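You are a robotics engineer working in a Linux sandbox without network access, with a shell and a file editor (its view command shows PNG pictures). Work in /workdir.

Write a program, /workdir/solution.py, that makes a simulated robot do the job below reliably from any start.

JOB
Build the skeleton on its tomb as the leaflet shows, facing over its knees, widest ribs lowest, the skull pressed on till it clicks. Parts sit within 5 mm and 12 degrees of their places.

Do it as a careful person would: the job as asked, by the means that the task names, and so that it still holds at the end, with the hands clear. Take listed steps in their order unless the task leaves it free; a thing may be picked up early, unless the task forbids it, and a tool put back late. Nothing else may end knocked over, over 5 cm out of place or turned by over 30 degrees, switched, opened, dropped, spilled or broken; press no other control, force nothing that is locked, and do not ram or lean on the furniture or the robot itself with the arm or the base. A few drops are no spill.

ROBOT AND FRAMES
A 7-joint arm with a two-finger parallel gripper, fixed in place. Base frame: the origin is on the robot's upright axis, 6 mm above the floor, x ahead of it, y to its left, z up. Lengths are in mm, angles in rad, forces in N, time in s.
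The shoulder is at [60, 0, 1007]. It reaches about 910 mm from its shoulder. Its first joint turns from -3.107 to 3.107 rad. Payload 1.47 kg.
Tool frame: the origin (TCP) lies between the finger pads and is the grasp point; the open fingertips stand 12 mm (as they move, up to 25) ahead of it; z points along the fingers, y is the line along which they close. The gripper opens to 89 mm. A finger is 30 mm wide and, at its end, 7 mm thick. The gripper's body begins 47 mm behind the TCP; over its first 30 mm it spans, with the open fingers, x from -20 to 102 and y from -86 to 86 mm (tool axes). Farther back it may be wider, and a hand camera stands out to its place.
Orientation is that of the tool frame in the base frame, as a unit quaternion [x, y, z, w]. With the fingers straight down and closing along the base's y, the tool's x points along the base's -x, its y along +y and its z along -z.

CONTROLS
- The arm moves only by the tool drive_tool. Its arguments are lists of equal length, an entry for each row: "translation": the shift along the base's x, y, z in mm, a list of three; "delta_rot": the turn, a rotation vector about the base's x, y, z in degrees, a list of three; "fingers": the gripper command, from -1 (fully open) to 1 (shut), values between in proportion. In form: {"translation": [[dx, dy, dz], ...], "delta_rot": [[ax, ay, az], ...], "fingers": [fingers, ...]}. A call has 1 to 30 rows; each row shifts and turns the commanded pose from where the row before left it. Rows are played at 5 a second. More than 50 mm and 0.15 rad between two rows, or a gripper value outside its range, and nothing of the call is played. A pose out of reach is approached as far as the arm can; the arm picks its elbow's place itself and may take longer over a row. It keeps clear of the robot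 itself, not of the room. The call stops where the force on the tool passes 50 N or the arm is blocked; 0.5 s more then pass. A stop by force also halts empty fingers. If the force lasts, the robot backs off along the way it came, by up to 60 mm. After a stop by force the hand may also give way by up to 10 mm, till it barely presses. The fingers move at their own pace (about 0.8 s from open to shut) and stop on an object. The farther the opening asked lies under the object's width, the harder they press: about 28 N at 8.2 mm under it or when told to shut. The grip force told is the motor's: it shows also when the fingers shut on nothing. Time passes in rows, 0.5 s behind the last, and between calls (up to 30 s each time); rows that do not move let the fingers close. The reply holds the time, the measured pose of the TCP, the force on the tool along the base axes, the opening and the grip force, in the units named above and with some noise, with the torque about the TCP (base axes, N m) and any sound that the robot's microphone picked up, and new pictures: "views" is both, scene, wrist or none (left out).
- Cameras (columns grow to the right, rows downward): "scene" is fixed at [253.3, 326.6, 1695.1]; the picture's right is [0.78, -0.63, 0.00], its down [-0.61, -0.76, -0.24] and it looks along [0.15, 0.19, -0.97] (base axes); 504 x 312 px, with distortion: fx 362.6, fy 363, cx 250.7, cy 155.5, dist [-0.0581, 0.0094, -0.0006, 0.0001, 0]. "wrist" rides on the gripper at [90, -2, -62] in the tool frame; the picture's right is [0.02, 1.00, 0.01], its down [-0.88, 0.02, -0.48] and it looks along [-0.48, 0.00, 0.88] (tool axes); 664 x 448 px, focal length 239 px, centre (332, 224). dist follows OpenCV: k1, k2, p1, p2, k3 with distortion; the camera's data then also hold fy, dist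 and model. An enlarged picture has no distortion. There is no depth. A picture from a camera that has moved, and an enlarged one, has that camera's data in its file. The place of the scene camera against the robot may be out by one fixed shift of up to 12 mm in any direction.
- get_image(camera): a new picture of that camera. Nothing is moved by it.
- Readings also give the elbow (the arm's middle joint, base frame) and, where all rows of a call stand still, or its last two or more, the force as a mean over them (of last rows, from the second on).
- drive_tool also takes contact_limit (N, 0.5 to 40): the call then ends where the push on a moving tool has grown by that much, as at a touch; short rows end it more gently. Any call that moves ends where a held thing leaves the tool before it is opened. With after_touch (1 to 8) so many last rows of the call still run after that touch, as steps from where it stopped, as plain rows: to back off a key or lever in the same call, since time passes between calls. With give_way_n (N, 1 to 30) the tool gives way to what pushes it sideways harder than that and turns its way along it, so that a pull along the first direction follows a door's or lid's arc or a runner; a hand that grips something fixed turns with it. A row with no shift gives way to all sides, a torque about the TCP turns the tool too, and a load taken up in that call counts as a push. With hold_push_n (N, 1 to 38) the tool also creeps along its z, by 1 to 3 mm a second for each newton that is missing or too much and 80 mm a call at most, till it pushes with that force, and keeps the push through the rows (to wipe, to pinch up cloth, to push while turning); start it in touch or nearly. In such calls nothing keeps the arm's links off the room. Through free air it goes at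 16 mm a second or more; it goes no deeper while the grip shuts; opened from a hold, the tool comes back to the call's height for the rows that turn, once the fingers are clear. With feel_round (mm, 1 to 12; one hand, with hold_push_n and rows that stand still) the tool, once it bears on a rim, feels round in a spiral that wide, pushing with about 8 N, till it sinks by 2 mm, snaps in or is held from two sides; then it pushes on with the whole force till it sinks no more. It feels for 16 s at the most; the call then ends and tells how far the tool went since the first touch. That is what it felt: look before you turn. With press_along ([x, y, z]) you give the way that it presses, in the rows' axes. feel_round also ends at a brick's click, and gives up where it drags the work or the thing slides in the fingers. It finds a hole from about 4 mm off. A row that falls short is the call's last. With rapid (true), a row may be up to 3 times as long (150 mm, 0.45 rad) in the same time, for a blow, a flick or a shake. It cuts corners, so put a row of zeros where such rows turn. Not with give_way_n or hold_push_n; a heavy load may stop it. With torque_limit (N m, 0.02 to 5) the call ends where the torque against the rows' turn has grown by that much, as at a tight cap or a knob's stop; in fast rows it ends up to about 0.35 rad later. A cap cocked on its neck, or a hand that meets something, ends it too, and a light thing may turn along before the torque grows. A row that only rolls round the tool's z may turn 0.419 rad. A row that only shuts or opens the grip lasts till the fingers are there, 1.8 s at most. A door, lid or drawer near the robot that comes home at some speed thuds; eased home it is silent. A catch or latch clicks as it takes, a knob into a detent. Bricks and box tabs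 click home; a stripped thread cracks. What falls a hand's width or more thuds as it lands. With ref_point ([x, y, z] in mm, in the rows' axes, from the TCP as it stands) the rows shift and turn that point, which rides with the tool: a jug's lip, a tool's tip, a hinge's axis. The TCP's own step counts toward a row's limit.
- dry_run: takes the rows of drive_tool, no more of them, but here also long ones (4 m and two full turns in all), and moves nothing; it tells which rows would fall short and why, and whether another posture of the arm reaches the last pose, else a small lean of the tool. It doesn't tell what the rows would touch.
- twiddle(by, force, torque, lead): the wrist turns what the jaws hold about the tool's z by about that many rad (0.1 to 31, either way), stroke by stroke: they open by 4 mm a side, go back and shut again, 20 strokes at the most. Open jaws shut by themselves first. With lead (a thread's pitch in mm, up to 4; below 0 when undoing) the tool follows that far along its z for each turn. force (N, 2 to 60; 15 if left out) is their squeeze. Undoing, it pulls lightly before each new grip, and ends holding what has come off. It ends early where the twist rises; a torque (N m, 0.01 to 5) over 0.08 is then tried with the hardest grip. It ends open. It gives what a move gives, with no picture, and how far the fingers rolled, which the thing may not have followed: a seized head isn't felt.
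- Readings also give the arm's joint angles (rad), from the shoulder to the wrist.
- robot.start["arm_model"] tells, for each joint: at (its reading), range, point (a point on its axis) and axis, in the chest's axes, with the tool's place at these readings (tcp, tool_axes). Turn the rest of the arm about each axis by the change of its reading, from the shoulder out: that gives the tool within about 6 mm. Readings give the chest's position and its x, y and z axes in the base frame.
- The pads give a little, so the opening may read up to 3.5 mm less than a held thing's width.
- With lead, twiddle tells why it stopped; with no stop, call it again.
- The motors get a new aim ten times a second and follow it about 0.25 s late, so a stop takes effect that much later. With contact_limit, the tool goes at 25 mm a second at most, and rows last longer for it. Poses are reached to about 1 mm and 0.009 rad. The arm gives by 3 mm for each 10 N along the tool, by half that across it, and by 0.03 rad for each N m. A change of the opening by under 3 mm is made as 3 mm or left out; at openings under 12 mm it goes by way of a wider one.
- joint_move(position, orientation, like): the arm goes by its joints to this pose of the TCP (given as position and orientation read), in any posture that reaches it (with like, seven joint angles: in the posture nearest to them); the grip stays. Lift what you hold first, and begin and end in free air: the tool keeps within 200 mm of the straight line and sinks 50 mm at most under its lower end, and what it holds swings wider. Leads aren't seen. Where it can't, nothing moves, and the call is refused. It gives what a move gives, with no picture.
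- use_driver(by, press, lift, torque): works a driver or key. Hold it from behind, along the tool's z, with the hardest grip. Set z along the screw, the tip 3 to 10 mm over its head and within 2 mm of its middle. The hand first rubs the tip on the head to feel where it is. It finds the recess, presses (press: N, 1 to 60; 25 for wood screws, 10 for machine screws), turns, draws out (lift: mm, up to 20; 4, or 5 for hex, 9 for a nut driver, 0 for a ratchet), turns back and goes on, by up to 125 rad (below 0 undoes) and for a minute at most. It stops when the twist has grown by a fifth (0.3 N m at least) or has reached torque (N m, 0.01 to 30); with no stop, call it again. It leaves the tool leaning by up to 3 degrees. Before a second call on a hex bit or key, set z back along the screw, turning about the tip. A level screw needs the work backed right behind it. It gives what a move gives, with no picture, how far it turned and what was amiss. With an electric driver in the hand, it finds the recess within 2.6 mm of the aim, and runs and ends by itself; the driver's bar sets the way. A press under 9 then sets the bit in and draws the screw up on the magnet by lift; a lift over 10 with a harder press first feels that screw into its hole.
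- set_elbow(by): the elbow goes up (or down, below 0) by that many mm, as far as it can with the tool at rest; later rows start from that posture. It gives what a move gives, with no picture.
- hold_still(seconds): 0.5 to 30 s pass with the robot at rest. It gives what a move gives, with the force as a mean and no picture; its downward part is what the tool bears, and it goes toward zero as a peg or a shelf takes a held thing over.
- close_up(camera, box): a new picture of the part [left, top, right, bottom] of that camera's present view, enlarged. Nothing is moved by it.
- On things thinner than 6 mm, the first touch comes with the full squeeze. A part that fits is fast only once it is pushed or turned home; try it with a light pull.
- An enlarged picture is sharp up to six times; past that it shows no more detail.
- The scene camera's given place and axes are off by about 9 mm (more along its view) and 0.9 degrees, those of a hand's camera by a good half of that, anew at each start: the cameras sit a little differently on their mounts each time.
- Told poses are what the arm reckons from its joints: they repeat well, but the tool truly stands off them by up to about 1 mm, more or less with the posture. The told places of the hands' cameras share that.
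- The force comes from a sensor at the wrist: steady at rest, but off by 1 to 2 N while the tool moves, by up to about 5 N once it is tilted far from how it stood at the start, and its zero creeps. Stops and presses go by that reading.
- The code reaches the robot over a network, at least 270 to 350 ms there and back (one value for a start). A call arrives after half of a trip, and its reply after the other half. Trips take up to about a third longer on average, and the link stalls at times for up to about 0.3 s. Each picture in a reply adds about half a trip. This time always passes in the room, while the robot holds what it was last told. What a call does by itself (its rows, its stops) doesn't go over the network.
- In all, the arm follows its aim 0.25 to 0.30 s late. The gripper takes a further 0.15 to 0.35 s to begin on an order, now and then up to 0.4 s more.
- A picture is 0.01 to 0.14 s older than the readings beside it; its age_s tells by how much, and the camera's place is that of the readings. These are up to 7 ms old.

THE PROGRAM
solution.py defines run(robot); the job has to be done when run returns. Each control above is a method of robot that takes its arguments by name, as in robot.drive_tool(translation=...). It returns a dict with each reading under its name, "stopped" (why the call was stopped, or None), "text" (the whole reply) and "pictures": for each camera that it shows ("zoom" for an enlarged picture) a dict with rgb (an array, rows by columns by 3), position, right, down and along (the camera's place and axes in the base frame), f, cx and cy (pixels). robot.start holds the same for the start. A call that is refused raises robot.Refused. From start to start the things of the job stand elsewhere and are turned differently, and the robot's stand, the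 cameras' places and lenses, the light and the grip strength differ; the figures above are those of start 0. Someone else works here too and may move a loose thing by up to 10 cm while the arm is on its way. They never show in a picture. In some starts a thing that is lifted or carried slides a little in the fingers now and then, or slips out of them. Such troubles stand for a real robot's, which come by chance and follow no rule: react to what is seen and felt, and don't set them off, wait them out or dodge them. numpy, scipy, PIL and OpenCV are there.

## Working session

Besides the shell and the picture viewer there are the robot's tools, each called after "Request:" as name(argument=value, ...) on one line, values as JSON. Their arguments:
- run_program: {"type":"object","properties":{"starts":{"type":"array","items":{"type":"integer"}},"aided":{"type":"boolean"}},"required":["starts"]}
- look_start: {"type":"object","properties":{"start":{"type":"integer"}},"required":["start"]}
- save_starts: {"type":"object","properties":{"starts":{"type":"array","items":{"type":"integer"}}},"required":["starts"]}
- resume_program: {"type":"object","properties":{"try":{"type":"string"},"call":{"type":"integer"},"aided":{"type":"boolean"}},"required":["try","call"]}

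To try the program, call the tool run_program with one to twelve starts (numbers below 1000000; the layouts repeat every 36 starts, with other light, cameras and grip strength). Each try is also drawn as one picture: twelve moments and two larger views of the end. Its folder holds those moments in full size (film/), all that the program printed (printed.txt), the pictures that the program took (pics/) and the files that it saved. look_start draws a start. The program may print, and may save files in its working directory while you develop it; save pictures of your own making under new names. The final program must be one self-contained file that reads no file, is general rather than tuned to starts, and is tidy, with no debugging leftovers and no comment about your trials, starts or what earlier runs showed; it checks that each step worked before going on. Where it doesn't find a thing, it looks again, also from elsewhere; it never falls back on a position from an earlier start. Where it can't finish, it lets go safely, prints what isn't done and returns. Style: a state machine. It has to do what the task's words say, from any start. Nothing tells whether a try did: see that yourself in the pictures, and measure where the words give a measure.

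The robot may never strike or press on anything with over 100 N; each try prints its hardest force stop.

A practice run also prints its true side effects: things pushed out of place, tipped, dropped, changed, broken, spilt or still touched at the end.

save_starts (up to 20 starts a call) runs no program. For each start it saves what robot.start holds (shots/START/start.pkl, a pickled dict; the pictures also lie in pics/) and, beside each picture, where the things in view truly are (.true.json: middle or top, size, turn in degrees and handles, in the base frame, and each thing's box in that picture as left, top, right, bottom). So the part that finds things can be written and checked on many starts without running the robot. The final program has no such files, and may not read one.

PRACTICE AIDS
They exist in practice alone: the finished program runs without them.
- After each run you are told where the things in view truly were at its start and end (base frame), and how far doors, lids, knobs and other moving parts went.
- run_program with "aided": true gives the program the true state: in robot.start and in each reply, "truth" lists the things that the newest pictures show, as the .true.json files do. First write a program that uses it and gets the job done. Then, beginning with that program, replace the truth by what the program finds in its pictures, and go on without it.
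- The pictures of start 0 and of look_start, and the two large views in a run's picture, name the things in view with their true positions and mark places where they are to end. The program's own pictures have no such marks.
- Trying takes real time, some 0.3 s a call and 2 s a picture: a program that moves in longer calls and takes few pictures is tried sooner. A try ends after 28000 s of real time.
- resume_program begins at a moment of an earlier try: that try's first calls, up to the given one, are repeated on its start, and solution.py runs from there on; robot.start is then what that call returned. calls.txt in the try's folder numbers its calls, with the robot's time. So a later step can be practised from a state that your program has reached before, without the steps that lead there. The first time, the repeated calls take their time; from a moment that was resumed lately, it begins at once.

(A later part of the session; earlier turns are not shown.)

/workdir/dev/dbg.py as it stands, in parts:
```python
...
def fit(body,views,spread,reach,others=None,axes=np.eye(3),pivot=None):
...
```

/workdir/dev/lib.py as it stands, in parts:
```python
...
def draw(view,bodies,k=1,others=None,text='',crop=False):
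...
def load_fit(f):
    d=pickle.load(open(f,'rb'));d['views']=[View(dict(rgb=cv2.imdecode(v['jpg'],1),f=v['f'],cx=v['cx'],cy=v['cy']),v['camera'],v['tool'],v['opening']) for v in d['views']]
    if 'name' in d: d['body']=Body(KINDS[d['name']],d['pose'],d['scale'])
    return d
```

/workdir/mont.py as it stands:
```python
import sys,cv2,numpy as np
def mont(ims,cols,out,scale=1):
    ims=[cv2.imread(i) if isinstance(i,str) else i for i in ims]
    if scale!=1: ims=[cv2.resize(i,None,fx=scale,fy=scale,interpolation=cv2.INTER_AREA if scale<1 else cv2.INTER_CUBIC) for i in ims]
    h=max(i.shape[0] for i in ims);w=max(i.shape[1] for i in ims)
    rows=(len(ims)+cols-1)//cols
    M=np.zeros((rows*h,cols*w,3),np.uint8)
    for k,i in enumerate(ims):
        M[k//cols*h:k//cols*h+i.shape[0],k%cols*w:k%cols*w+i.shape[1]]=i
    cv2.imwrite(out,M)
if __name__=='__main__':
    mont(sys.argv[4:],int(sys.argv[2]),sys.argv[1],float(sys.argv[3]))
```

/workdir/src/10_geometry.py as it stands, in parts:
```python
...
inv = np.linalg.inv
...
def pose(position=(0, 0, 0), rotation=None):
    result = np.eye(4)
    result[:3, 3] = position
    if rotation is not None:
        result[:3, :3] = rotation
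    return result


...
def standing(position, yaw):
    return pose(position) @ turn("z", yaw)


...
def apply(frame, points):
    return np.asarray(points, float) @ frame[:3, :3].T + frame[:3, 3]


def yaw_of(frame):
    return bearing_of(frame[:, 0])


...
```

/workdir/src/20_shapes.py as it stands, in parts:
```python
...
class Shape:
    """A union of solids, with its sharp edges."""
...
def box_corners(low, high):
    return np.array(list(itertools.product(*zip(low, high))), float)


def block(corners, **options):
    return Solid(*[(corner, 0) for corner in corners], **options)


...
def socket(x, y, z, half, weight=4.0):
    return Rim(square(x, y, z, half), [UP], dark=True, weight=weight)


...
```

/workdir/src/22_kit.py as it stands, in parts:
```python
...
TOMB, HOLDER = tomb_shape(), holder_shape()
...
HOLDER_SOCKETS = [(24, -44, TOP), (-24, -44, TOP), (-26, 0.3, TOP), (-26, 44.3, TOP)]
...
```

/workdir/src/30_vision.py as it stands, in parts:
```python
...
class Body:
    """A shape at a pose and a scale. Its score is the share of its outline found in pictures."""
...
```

```bash
cd /workdir && sed -n 376,660p runs/026_start2/log.txt | grep -v travel | cut -c1-200 | head -150
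```

```text
   fit#127 find_tomb tomb 0.84 d [-0.2 -0.1  0. ] r [0. 0. 0.] 
   fit#128 find_holder arm 0.19 d [-0.5 -2.6  0.3] r [-4.9 -3.5  8. ] 
   fit#129 find_holder arm 0.14 d [-0.8  1.4  0.2] r [-5.4 -1.6 -3.2] 
   fit#130 find_holder arm 0.16 d [-1.1  0.9 -0.1] r [ 2.1  0.  -0.2] 
   fit#131 find_holder arm 0.15 d [0.7 1.6 0.6] r [2.9 1.7 4.8] 
   fit#132 find_holder arm 0.15 d [ 1.9 -0.3  0.9] r [-1.9  4.2  6.1] 
   fit#133 find_holder arm 0.14 d [ 4.3  0.6 -0.3] r [ 5.5 -5.3  5. ] 
   fit#134 find_holder arm 0.14 d [ 0.3 -2.7  1.4] r [  2.    3.7 -10. ] 
   spot [429.1 387.  730. ] arm 0.92 [476.7 425.  738.2] yaw 164 lean 90
   cpu 7.8
[987s c531] CHOOSE step 10
   plan arm w 10.5 mid [ 0.   0.  10.9] lean 23/20 sw 0.0/0.0 aside 17 to 11 cost 30.77 x [-0.9  0.   0.3]
[987s c531] APPROACH step 10
   fit#135 measure_loose arm 0.97 d [ 0.1 -0.4  0.1] r [0.3 0.5 0.1] 
[1002s c535] GRIP step 10
   drive True err [-0.3 -0.3  0.2] F [0.4 0.3 0.4] op 21.6
   drive True err [-0.3 -0.3  0.4] F [0.4 0.4 0.5] op 10.1
[1018s c542] CARRY step 10
[1032s c547] AIM step 10
   fit#136 measure_hold arm 0.96 d [ 0.2 -0.3 -0.3] r [-0.  -0.1 -0.2] 
   fit#137 measure_hold arm 0.96 d [ 0.3 -0.3 -1. ] r [-0.  -1.8 -0.3] 
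   fit#138 measure_seat shoulder bone 1.00 d [0.3 0.2 0. ] r [ 0.  -0.  -0.1] 
[1032s c549] INSERT step 10
   fit#139 measure_hold arm 0.94 d [-0.  -0.  -0.1] r [ 0.  -0.4 -0. ] 
   fit#140 measure_hold arm 0.96 d [ 0.1  0.  -0.7] r [-0.  -1.8 -0.1] 
   drive True err [0.3 0.2 0.9] F [ 0.4 -0.   0.2] op 10.1
   fit#141 measure_hold arm 0.96 d [ 0.1 -0.  -0.1] r [-0.  -0.3 -0. ] 
   fit#142 measure_hold arm 0.97 d [ 0.1 -0.  -0.6] r [-0.  -1.3 -0.1] 
   drive True err [ 0.2 -0.1  0.8] F [0.3 0.  0.3] op 10.1
[1043s c556] RELEASE step 10
   drive True err [ 0.2 -0.1  0.9] F [ 0.3 -0.   0.4] op 18.1
   fit#143 release arm 0.97 d [ 1.1 -0.4 -0.6] r [ 5.2  2.9 -0. ] 
[1048s c559] CHOOSE step 10
[1048s c559] NUDGE step 10
   drive True err [-0.2 -0.2 -0. ] F [ 0.3 -0.1  0.5] op 0.0
   KEY c564 stopped in row 9 : the force on the tool changed by as much as was asked; the commanded pose now lies on the row's line, as far along as the tool got
   drive False err [-24.2  41.8   0.3] F [ 0.4 -0.2  0.4] op 0.0
[1064s c565] SURVEY step 10
   fit#144 find_tomb tomb 0.85 d [-0.3 -0.   0. ] r [0. 0. 0.] 
   fit#145 find_holder arm 0.13 d [-0.1 -3.6 -0.3] r [0.6 0.2 3.6] 
   fit#146 find_holder arm 0.03 d [0.8 0.8 0.5] r [-3.6 -0.3 -3.2] 
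   fit#147 find_holder arm 0.08 d [-0.3 -3.5  0.2] r [2.7 5.8 1.3] 
   fit#148 find_holder arm 0.11 d [ 1.  -1.5  0.2] r [ 1.5 -0.7 -1.9] 
   fit#149 find_holder arm 0.07 d [ 1.1 -1.4 -0.6] r [1.9 2.  1.5] 
   fit#150 find_holder arm 0.08 d [-3.2  1.1  0.3] r [ 1.4  3.2 -4.4] 
   fit#151 find_holder arm 0.07 d [-1.2 -3.8  0.1] r [-0.1  0.8  5.6] 
   fit#152 find_holder arm 0.14 d [ 5.9 -0.6  1.5] r [-7.2 -7.8 -5.4] 
   spot [433.1 375.  730. ] arm 0.95 [482.  413.9 738.3] yaw 163 lean 90
   cpu 8.0
[1159s c624] CHOOSE step 10
[1159s c624] NUDGE step 10
   drive True err [ 0.1 -0.1  0. ] F [ 0.6 -0.7  0.8] op 0.0
   drive True err [ 0.  -0.5  0.4] F [0.6 0.2 2.3] op 0.0
[1187s c631] SURVEY step 10
   fit#153 find_tomb tomb 0.84 d [0.2 0.5 0. ] r [0. 0. 0.] 
   fit#154 find_holder arm 0.11 d [-1.2 -2.8 -0.2] r [4.5 9.4 2.6] 
   fit#155 find_holder arm 0.16 d [ 3.5 -2.1  1.3] r [-3.1 -5.3  0.2] 
   fit#156 find_holder arm 0.12 d [ 2.3 -1.4  0.2] r [ 2.2 -0.5 -0.5] 
   fit#157 find_holder arm 0.10 d [ 0.8 -0.8  1. ] r [3.6 4.3 3.1] 
   fit#158 find_holder arm 0.08 d [ 1.6 -1.8  0.5] r [4.6 1.4 4.8] 
   fit#159 find_holder arm 0.08 d [-3.4  1.1  0.6] r [ 0.4  2.2 -5.6] 
   fit#160 find_holder arm 0.13 d [ 1.8  1.4 -0.2] r [-1.4 -0.6 -2.6] 
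   fit#161 find_holder arm 0.11 d [-4.3 -0.4 -0.2] r [ 0.1  0.6 -4.2] 
   spot [429.1 319.  730. ] arm 0.86 [482.4 357.1 737.5] yaw 160 lean 90
   cpu 7.6
[1274s c687] CHOOSE step 10
[1274s c687] NUDGE step 10
   drive True err [ 0.1 -0.1  0. ] F [ 0.8 -0.9  0.4] op 0.0
   KEY c692 stopped in row 7 : the force on the tool changed by as much as was asked; the commanded pose now lies on the row's line, as far along as the tool got
   drive False err [ 9.4 53.3  0.5] F [ 0.6 -0.7  0.5] op 0.0
[1295s c693] SURVEY step 10
   fit#162 find_tomb tomb 0.82 d [-0.3  0.   0. ] r [0.  0.  0.1] 
   fit#163 find_holder arm 0.13 d [ 2.9 -4.3  0.9] r [-4.7 -4.7 -1.3] 
   fit#164 find_holder arm 0.09 d [ 0.1 -0.7  0.1] r [ 2.1 -0.4  3.5] 
   fit#165 find_holder arm 0.10 d [1.1 0.5 0.4] r [-0.4 -2.7  2.3] 
   fit#166 find_holder arm 0.12 d [-4.7 -1.1  0.2] r [-0.   2.5 -1.6] 
   fit#167 find_holder arm 0.11 d [-1.  -3.3 -0.1] r [1.9 6.8 0.3] 
   fit#168 find_holder arm 0.11 d [ 3.4 -2.2  0.5] r [-4.1 -2.9 -0.8] 
   fit#169 find_holder arm 0.13 d [ 1.  -2.3  1. ] r [-6.1  1.7 -7.2] 
   fit#170 find_holder arm 0.07 d [ 1.4 -1.3  0.4] r [ 1.2 -0.  -0.9] 
   spot [429.1 311.  730. ] arm 0.98 [480.4 347.3 738.1] yaw 160 lean 90
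   cpu 7.9
[1387s c753] CHOOSE step 10
   plan arm w 13.0 mid [ 0.   0.  21.8] lean 4/4 sw -0.7/0.0 aside 15 to None cost 18.80 x [0.2 0.  1. ]
[1387s c753] APPROACH step 10
   fit#171 measure_loose arm 0.95 d [-0.1 -0.4  0. ] r [0.1 0.1 0. ] 
[1400s c757] GRIP step 10
   drive True err [ 0.4  0.6 -0.2] F [ 1.4 -0.8  0.6] op 23.5
   drive True err [ 0.3  0.6 -0.1] F [ 1.3 -0.9  0.5] op 12.8
[1408s c760] CARRY step 10
   STOP stopped in row 5: the held thing left the tool; the commanded pose is now the measured one
   KEY c764 stopped in row 5 : the held thing left the tool; the commanded pose is now the measured one
   drive False err [0.1 5.3 0.7] F [ 1.3 -0.9  0.6] op 0.0
  !! Setback('the arm was stopped on its way')
[1416s c764] RECOVER step 10
   drive True err [ 0.  -0.3 -0.2] F [ 1.3 -0.7  0.5] op 0.0
   drive True err [ 0.  -0.3 -0.2] F [ 1.3 -0.7  0.4] op 30.0
[1422s c767] SURVEY step 10
   fit#172 find_tomb tomb 0.83 d [-0.   0.1  0. ] r [0.  0.  0.1] 
   fit#173 find_holder arm 0.19 d [ 1.1 -3.9 -0.2] r [ 0.6 -0.5  0.8] 
   fit#174 find_holder arm 0.08 d [-2.9  2.3  0.9] r [-0.1  1.1  2.5] 
   fit#175 find_holder arm 0.15 d [-2.6  2.1  0.3] r [ 0.  -1.2 -9.1] 
   fit#176 find_holder arm 0.09 d [-2.   2.9 -0.3] r [-3.5  1.8 -5. ] 
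   fit#177 find_holder arm 0.11 d [1.  3.5 1.1] r [-3.3 -3.2 -1.3] 
   fit#178 find_holder arm 0.10 d [0.8 1.7 0.2] r [ 2.2 -0.8 -2.9] 
   fit#179 find_holder arm 0.07 d [-0.8  0.8  0.3] r [ 0.6 -1.7 -0.3] 
   fit#180 find_holder arm 0.17 d [-0.4 -2.5  0.2] r [ 0.7 -0.1  0.4] 
   spot [461.1 311.  730. ] arm 0.85 [424.9 360.1 738. ] yaw 2 lean 90
   cpu 7.8
[1507s c821] CHOOSE step 10
[1507s c821] NUDGE step 10
   drive True err [ 0.2  0.4 -0.1] F [ 1.5 -0.5  0.3] op 0.0
   drive True err [0.3 0.2 0.1] F [ 1.6 -0.6  0.2] op 0.0
[1529s c827] SURVEY step 10
   fit#181 find_tomb tomb 0.85 d [-0.2 -0.1  0. ] r [0.  0.  0.2] 
   fit#182 find_holder arm 0.16 d [2.4 0.2 0.4] r [1.6 6.4 2.2] 
   fit#183 find_holder arm 0.05 d [-0.4  1.7  0.1] r [ 3.4 -3.4  3.4] 
   fit#184 find_holder arm 0.10 d [ 0.9 -1.7  0.3] r [ 3.1 -0.1  0.4] 
   fit#185 find_holder arm 0.10 d [ 0.7 -3.5  0. ] r [-6.3 -3.7  0. ] 
   fit#186 find_holder arm 0.06 d [ 3.1 -1.5  0.2] r [ 2.4  0.4 -7.2] 
   fit#187 find_holder arm 0.14 d [-4.1 -0.5 -0.2] r [ 2.   0.  -0.3] 
   fit#188 find_holder arm 0.09 d [ 5.6 -1.3 -0.3] r [ 1.5 -6.8  3.1] 
   fit#189 find_holder arm 0.04 d [2.3 2.7 0.6] r [ 0.3 -1.6 -1.1] 
   spot [493.1 275.  730. ] arm 0.93 [444.2 312.7 738.3] yaw 16 lean 90
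   cpu 7.2
[1614s c883] CHOOSE step 10
   plan arm w 13.0 mid [ 0.   0.  21.7] lean 4/4 sw 0.0/0.0 aside 15 to None cost 18.35 x [ 0.2 -0.   1. ]
[1614s c883] APPROACH step 10
   fit#190 measure_loose arm 0.92 d [ 0.  -0.8  0. ] r [-0.1  0.   0. ] 
[1626s c887] GRIP step 10
   drive True err [-0.6 -0.3 -0. ] F [ 1.3 -0.1  0.2] op 24.4
   drive True err [-0.5 -0.3  0.1] F [ 1.4 -0.1  0.3] op 12.8
[1634s c890] CARRY step 10
[1650s c896] AIM step 10
   fit#191 measure_hold arm 0.95 d [ 0.7  1.4 -0.1] r [ 0.2  0.1 -1.9] 
   fit#192 measure_hold arm 0.95 d [ 0.7  1.4 -0.1] r [ 0.2  0.1 -1.9] 
[1650s c897] SET_DOWN step 10
   drive True err [0.4 0.2 1.2] F [ 1.6 -0.3  2.5] op 12.8
   drive True err [0.  0.2 0.1] F [ 1.6 -0.2  1.1] op 19.5
   fit#193 measure_loose arm 0.96 d [0.7 0.3 0.1] r [ 1.1 -5.6 -0.7] 
[1660s c902] CHOOSE step 10
[1660s c902] NUDGE step 10
  !! Setback('there is no way to take the arm')
[1660s c902] RECOVER step 10
   drive True err [-0.5 -0.4 -0.5] F [ 1.5 -0.1  0.5] op 19.5
   drive True err [-0.5 -0.4 -0.5] F [ 1.5 -0.1  0.5] op 30.9
[1668s c905] SURVEY step 10
   fit#194 find_tomb tomb 0.84 d [-0.   0.2  0. ] r [0.  0.  0.2] 
[1724s c941] CHOOSE step 10
[1724s c941] NUDGE step 10
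```

View /workdir/runs/026_start2/film.png

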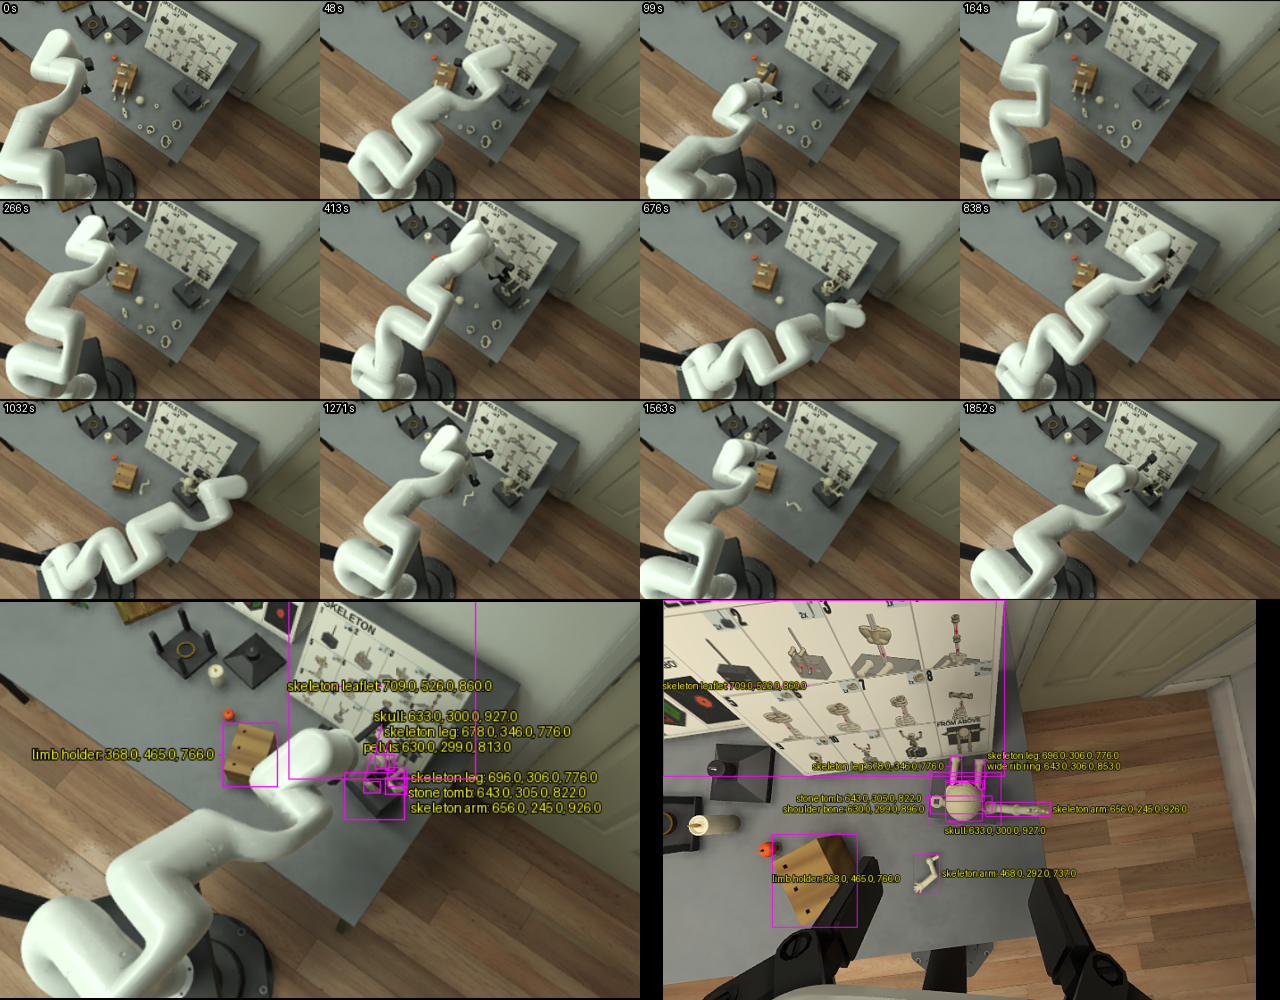

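```bash
cd /workdir/dev && sed -n 40,80p lib.py && cat > x1.py <<'EOF'
from lib import *
r=load_fit('026_start2',144)
print(type(r), [type(x) for x in r] if isinstance(r,tuple) else r.keys())
EOF
python3 x1.py
```

```text
    im=cv2.remap(view.rgb[:,:,::-1].copy(),uv,None,cv2.INTER_CUBIC);ov=im.copy()
    for g in range(-200,200,grid):
        c=(0,0,255) if g==0 else (255,0,0) if g%10==0 else (255,200,0)
        cv2.line(ov,(int((g+hx)*res),0),(int((g+hx)*res),9999),c);cv2.line(ov,(0,int((hy-g)*res)),(9999,int((hy-g)*res)),c)
    return cv2.addWeighted(im,.75,ov,.25,0)
def load_pic(f,fix=np.eye(4),opening=88.8):
    import os
    def rd(f):
        j=json.load(open(f.replace('.png','.json')));j['rgb']=cv2.imread(f)[:,:,::-1];return j
    j=rd(f);c=camera_pose(j)
    M=pose([90,-2,-62],Rotation.from_matrix(np.array([[0,1,0],[-.88,0,-.48],[-.48,0,.88]]).T).as_matrix())
    return View(j,c@fix,c@inv(M),opening)
KINDS={k.name:k for k,_ in STEPS};KINDS['tomb']=TOMB
def load_fit(f):
    d=pickle.load(open(f,'rb'));d['views']=[View(dict(rgb=cv2.imdecode(v['jpg'],1),f=v['f'],cx=v['cx'],cy=v['cy']),v['camera'],v['tool'],v['opening']) for v in d['views']]
    if 'name' in d: d['body']=Body(KINDS[d['name']],d['pose'],d['scale'])
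    return dTraceback (most recent call last):
  File "/workdir/dev/x1.py", line 2, in <module>
    r=load_fit('026_start2',144)
TypeError: load_fit() takes 1 positional argument but 2 were given
```

```bash
cd /workdir/dev && cat > x1.py <<'EOF'
from lib import *
ims=[]
for run,n,c,yaw in(('026_start2',145,(368,465.5),-31),):
    d=load_fit(f'../runs/{run}/f{n:03d}.pkl');k=d['scale'];z=d['pose'][2,3]-70*k
    V=d['views']+load_fit(f'../runs/{run}/f182.pkl')['views']
    b=fit(Body(HOLDER,standing([*c,z],yaw),k),V,(3,3,1,0,0,3,.02),3.)
    print(b.score,b.position,z,yaw_of(b.pose),b.scale/k)
    for p in HOLDER_SOCKETS:
        S=Shape([block(box_corners((-1,-1,-1),(1,1,0)),traced=False)],[socket(0,0,0,3.2)])
        s=fit(Body(S,b.pose@pose(np.array(p)*k),k),V,(2,2,0,0,0,3,.1),2.)
        print(p,s.score,apply(inv(b.pose),s.position)/k,s.scale/k*3.2)
    ims+=[draw(v,[b]) for v in V[:2]]
cv2.imwrite('../tmp/m.png',np.hstack(ims))
EOF
python3 x1.py
```

```text
0.99417726584098 [368.42 465.47 729.91] 729.9665061677609 -30.658688228495926 0.9993837814124661
(24, -44, 70.0) 0.999999980131785 [ 24.12 -43.6   70.  ] 3.400129536745299
(-24, -44, 70.0) 0.9999999900658926 [-23.92 -43.61  70.  ] 3.340600912935111
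(-26, 0.3, 70.0) 0.9999999850988388 [-25.81   0.47  70.  ] 3.3800566479615277
(-26, 44.3, 70.0) 0.9999999813735485 [-25.99  44.62  70.  ] 3.463527381389202
```

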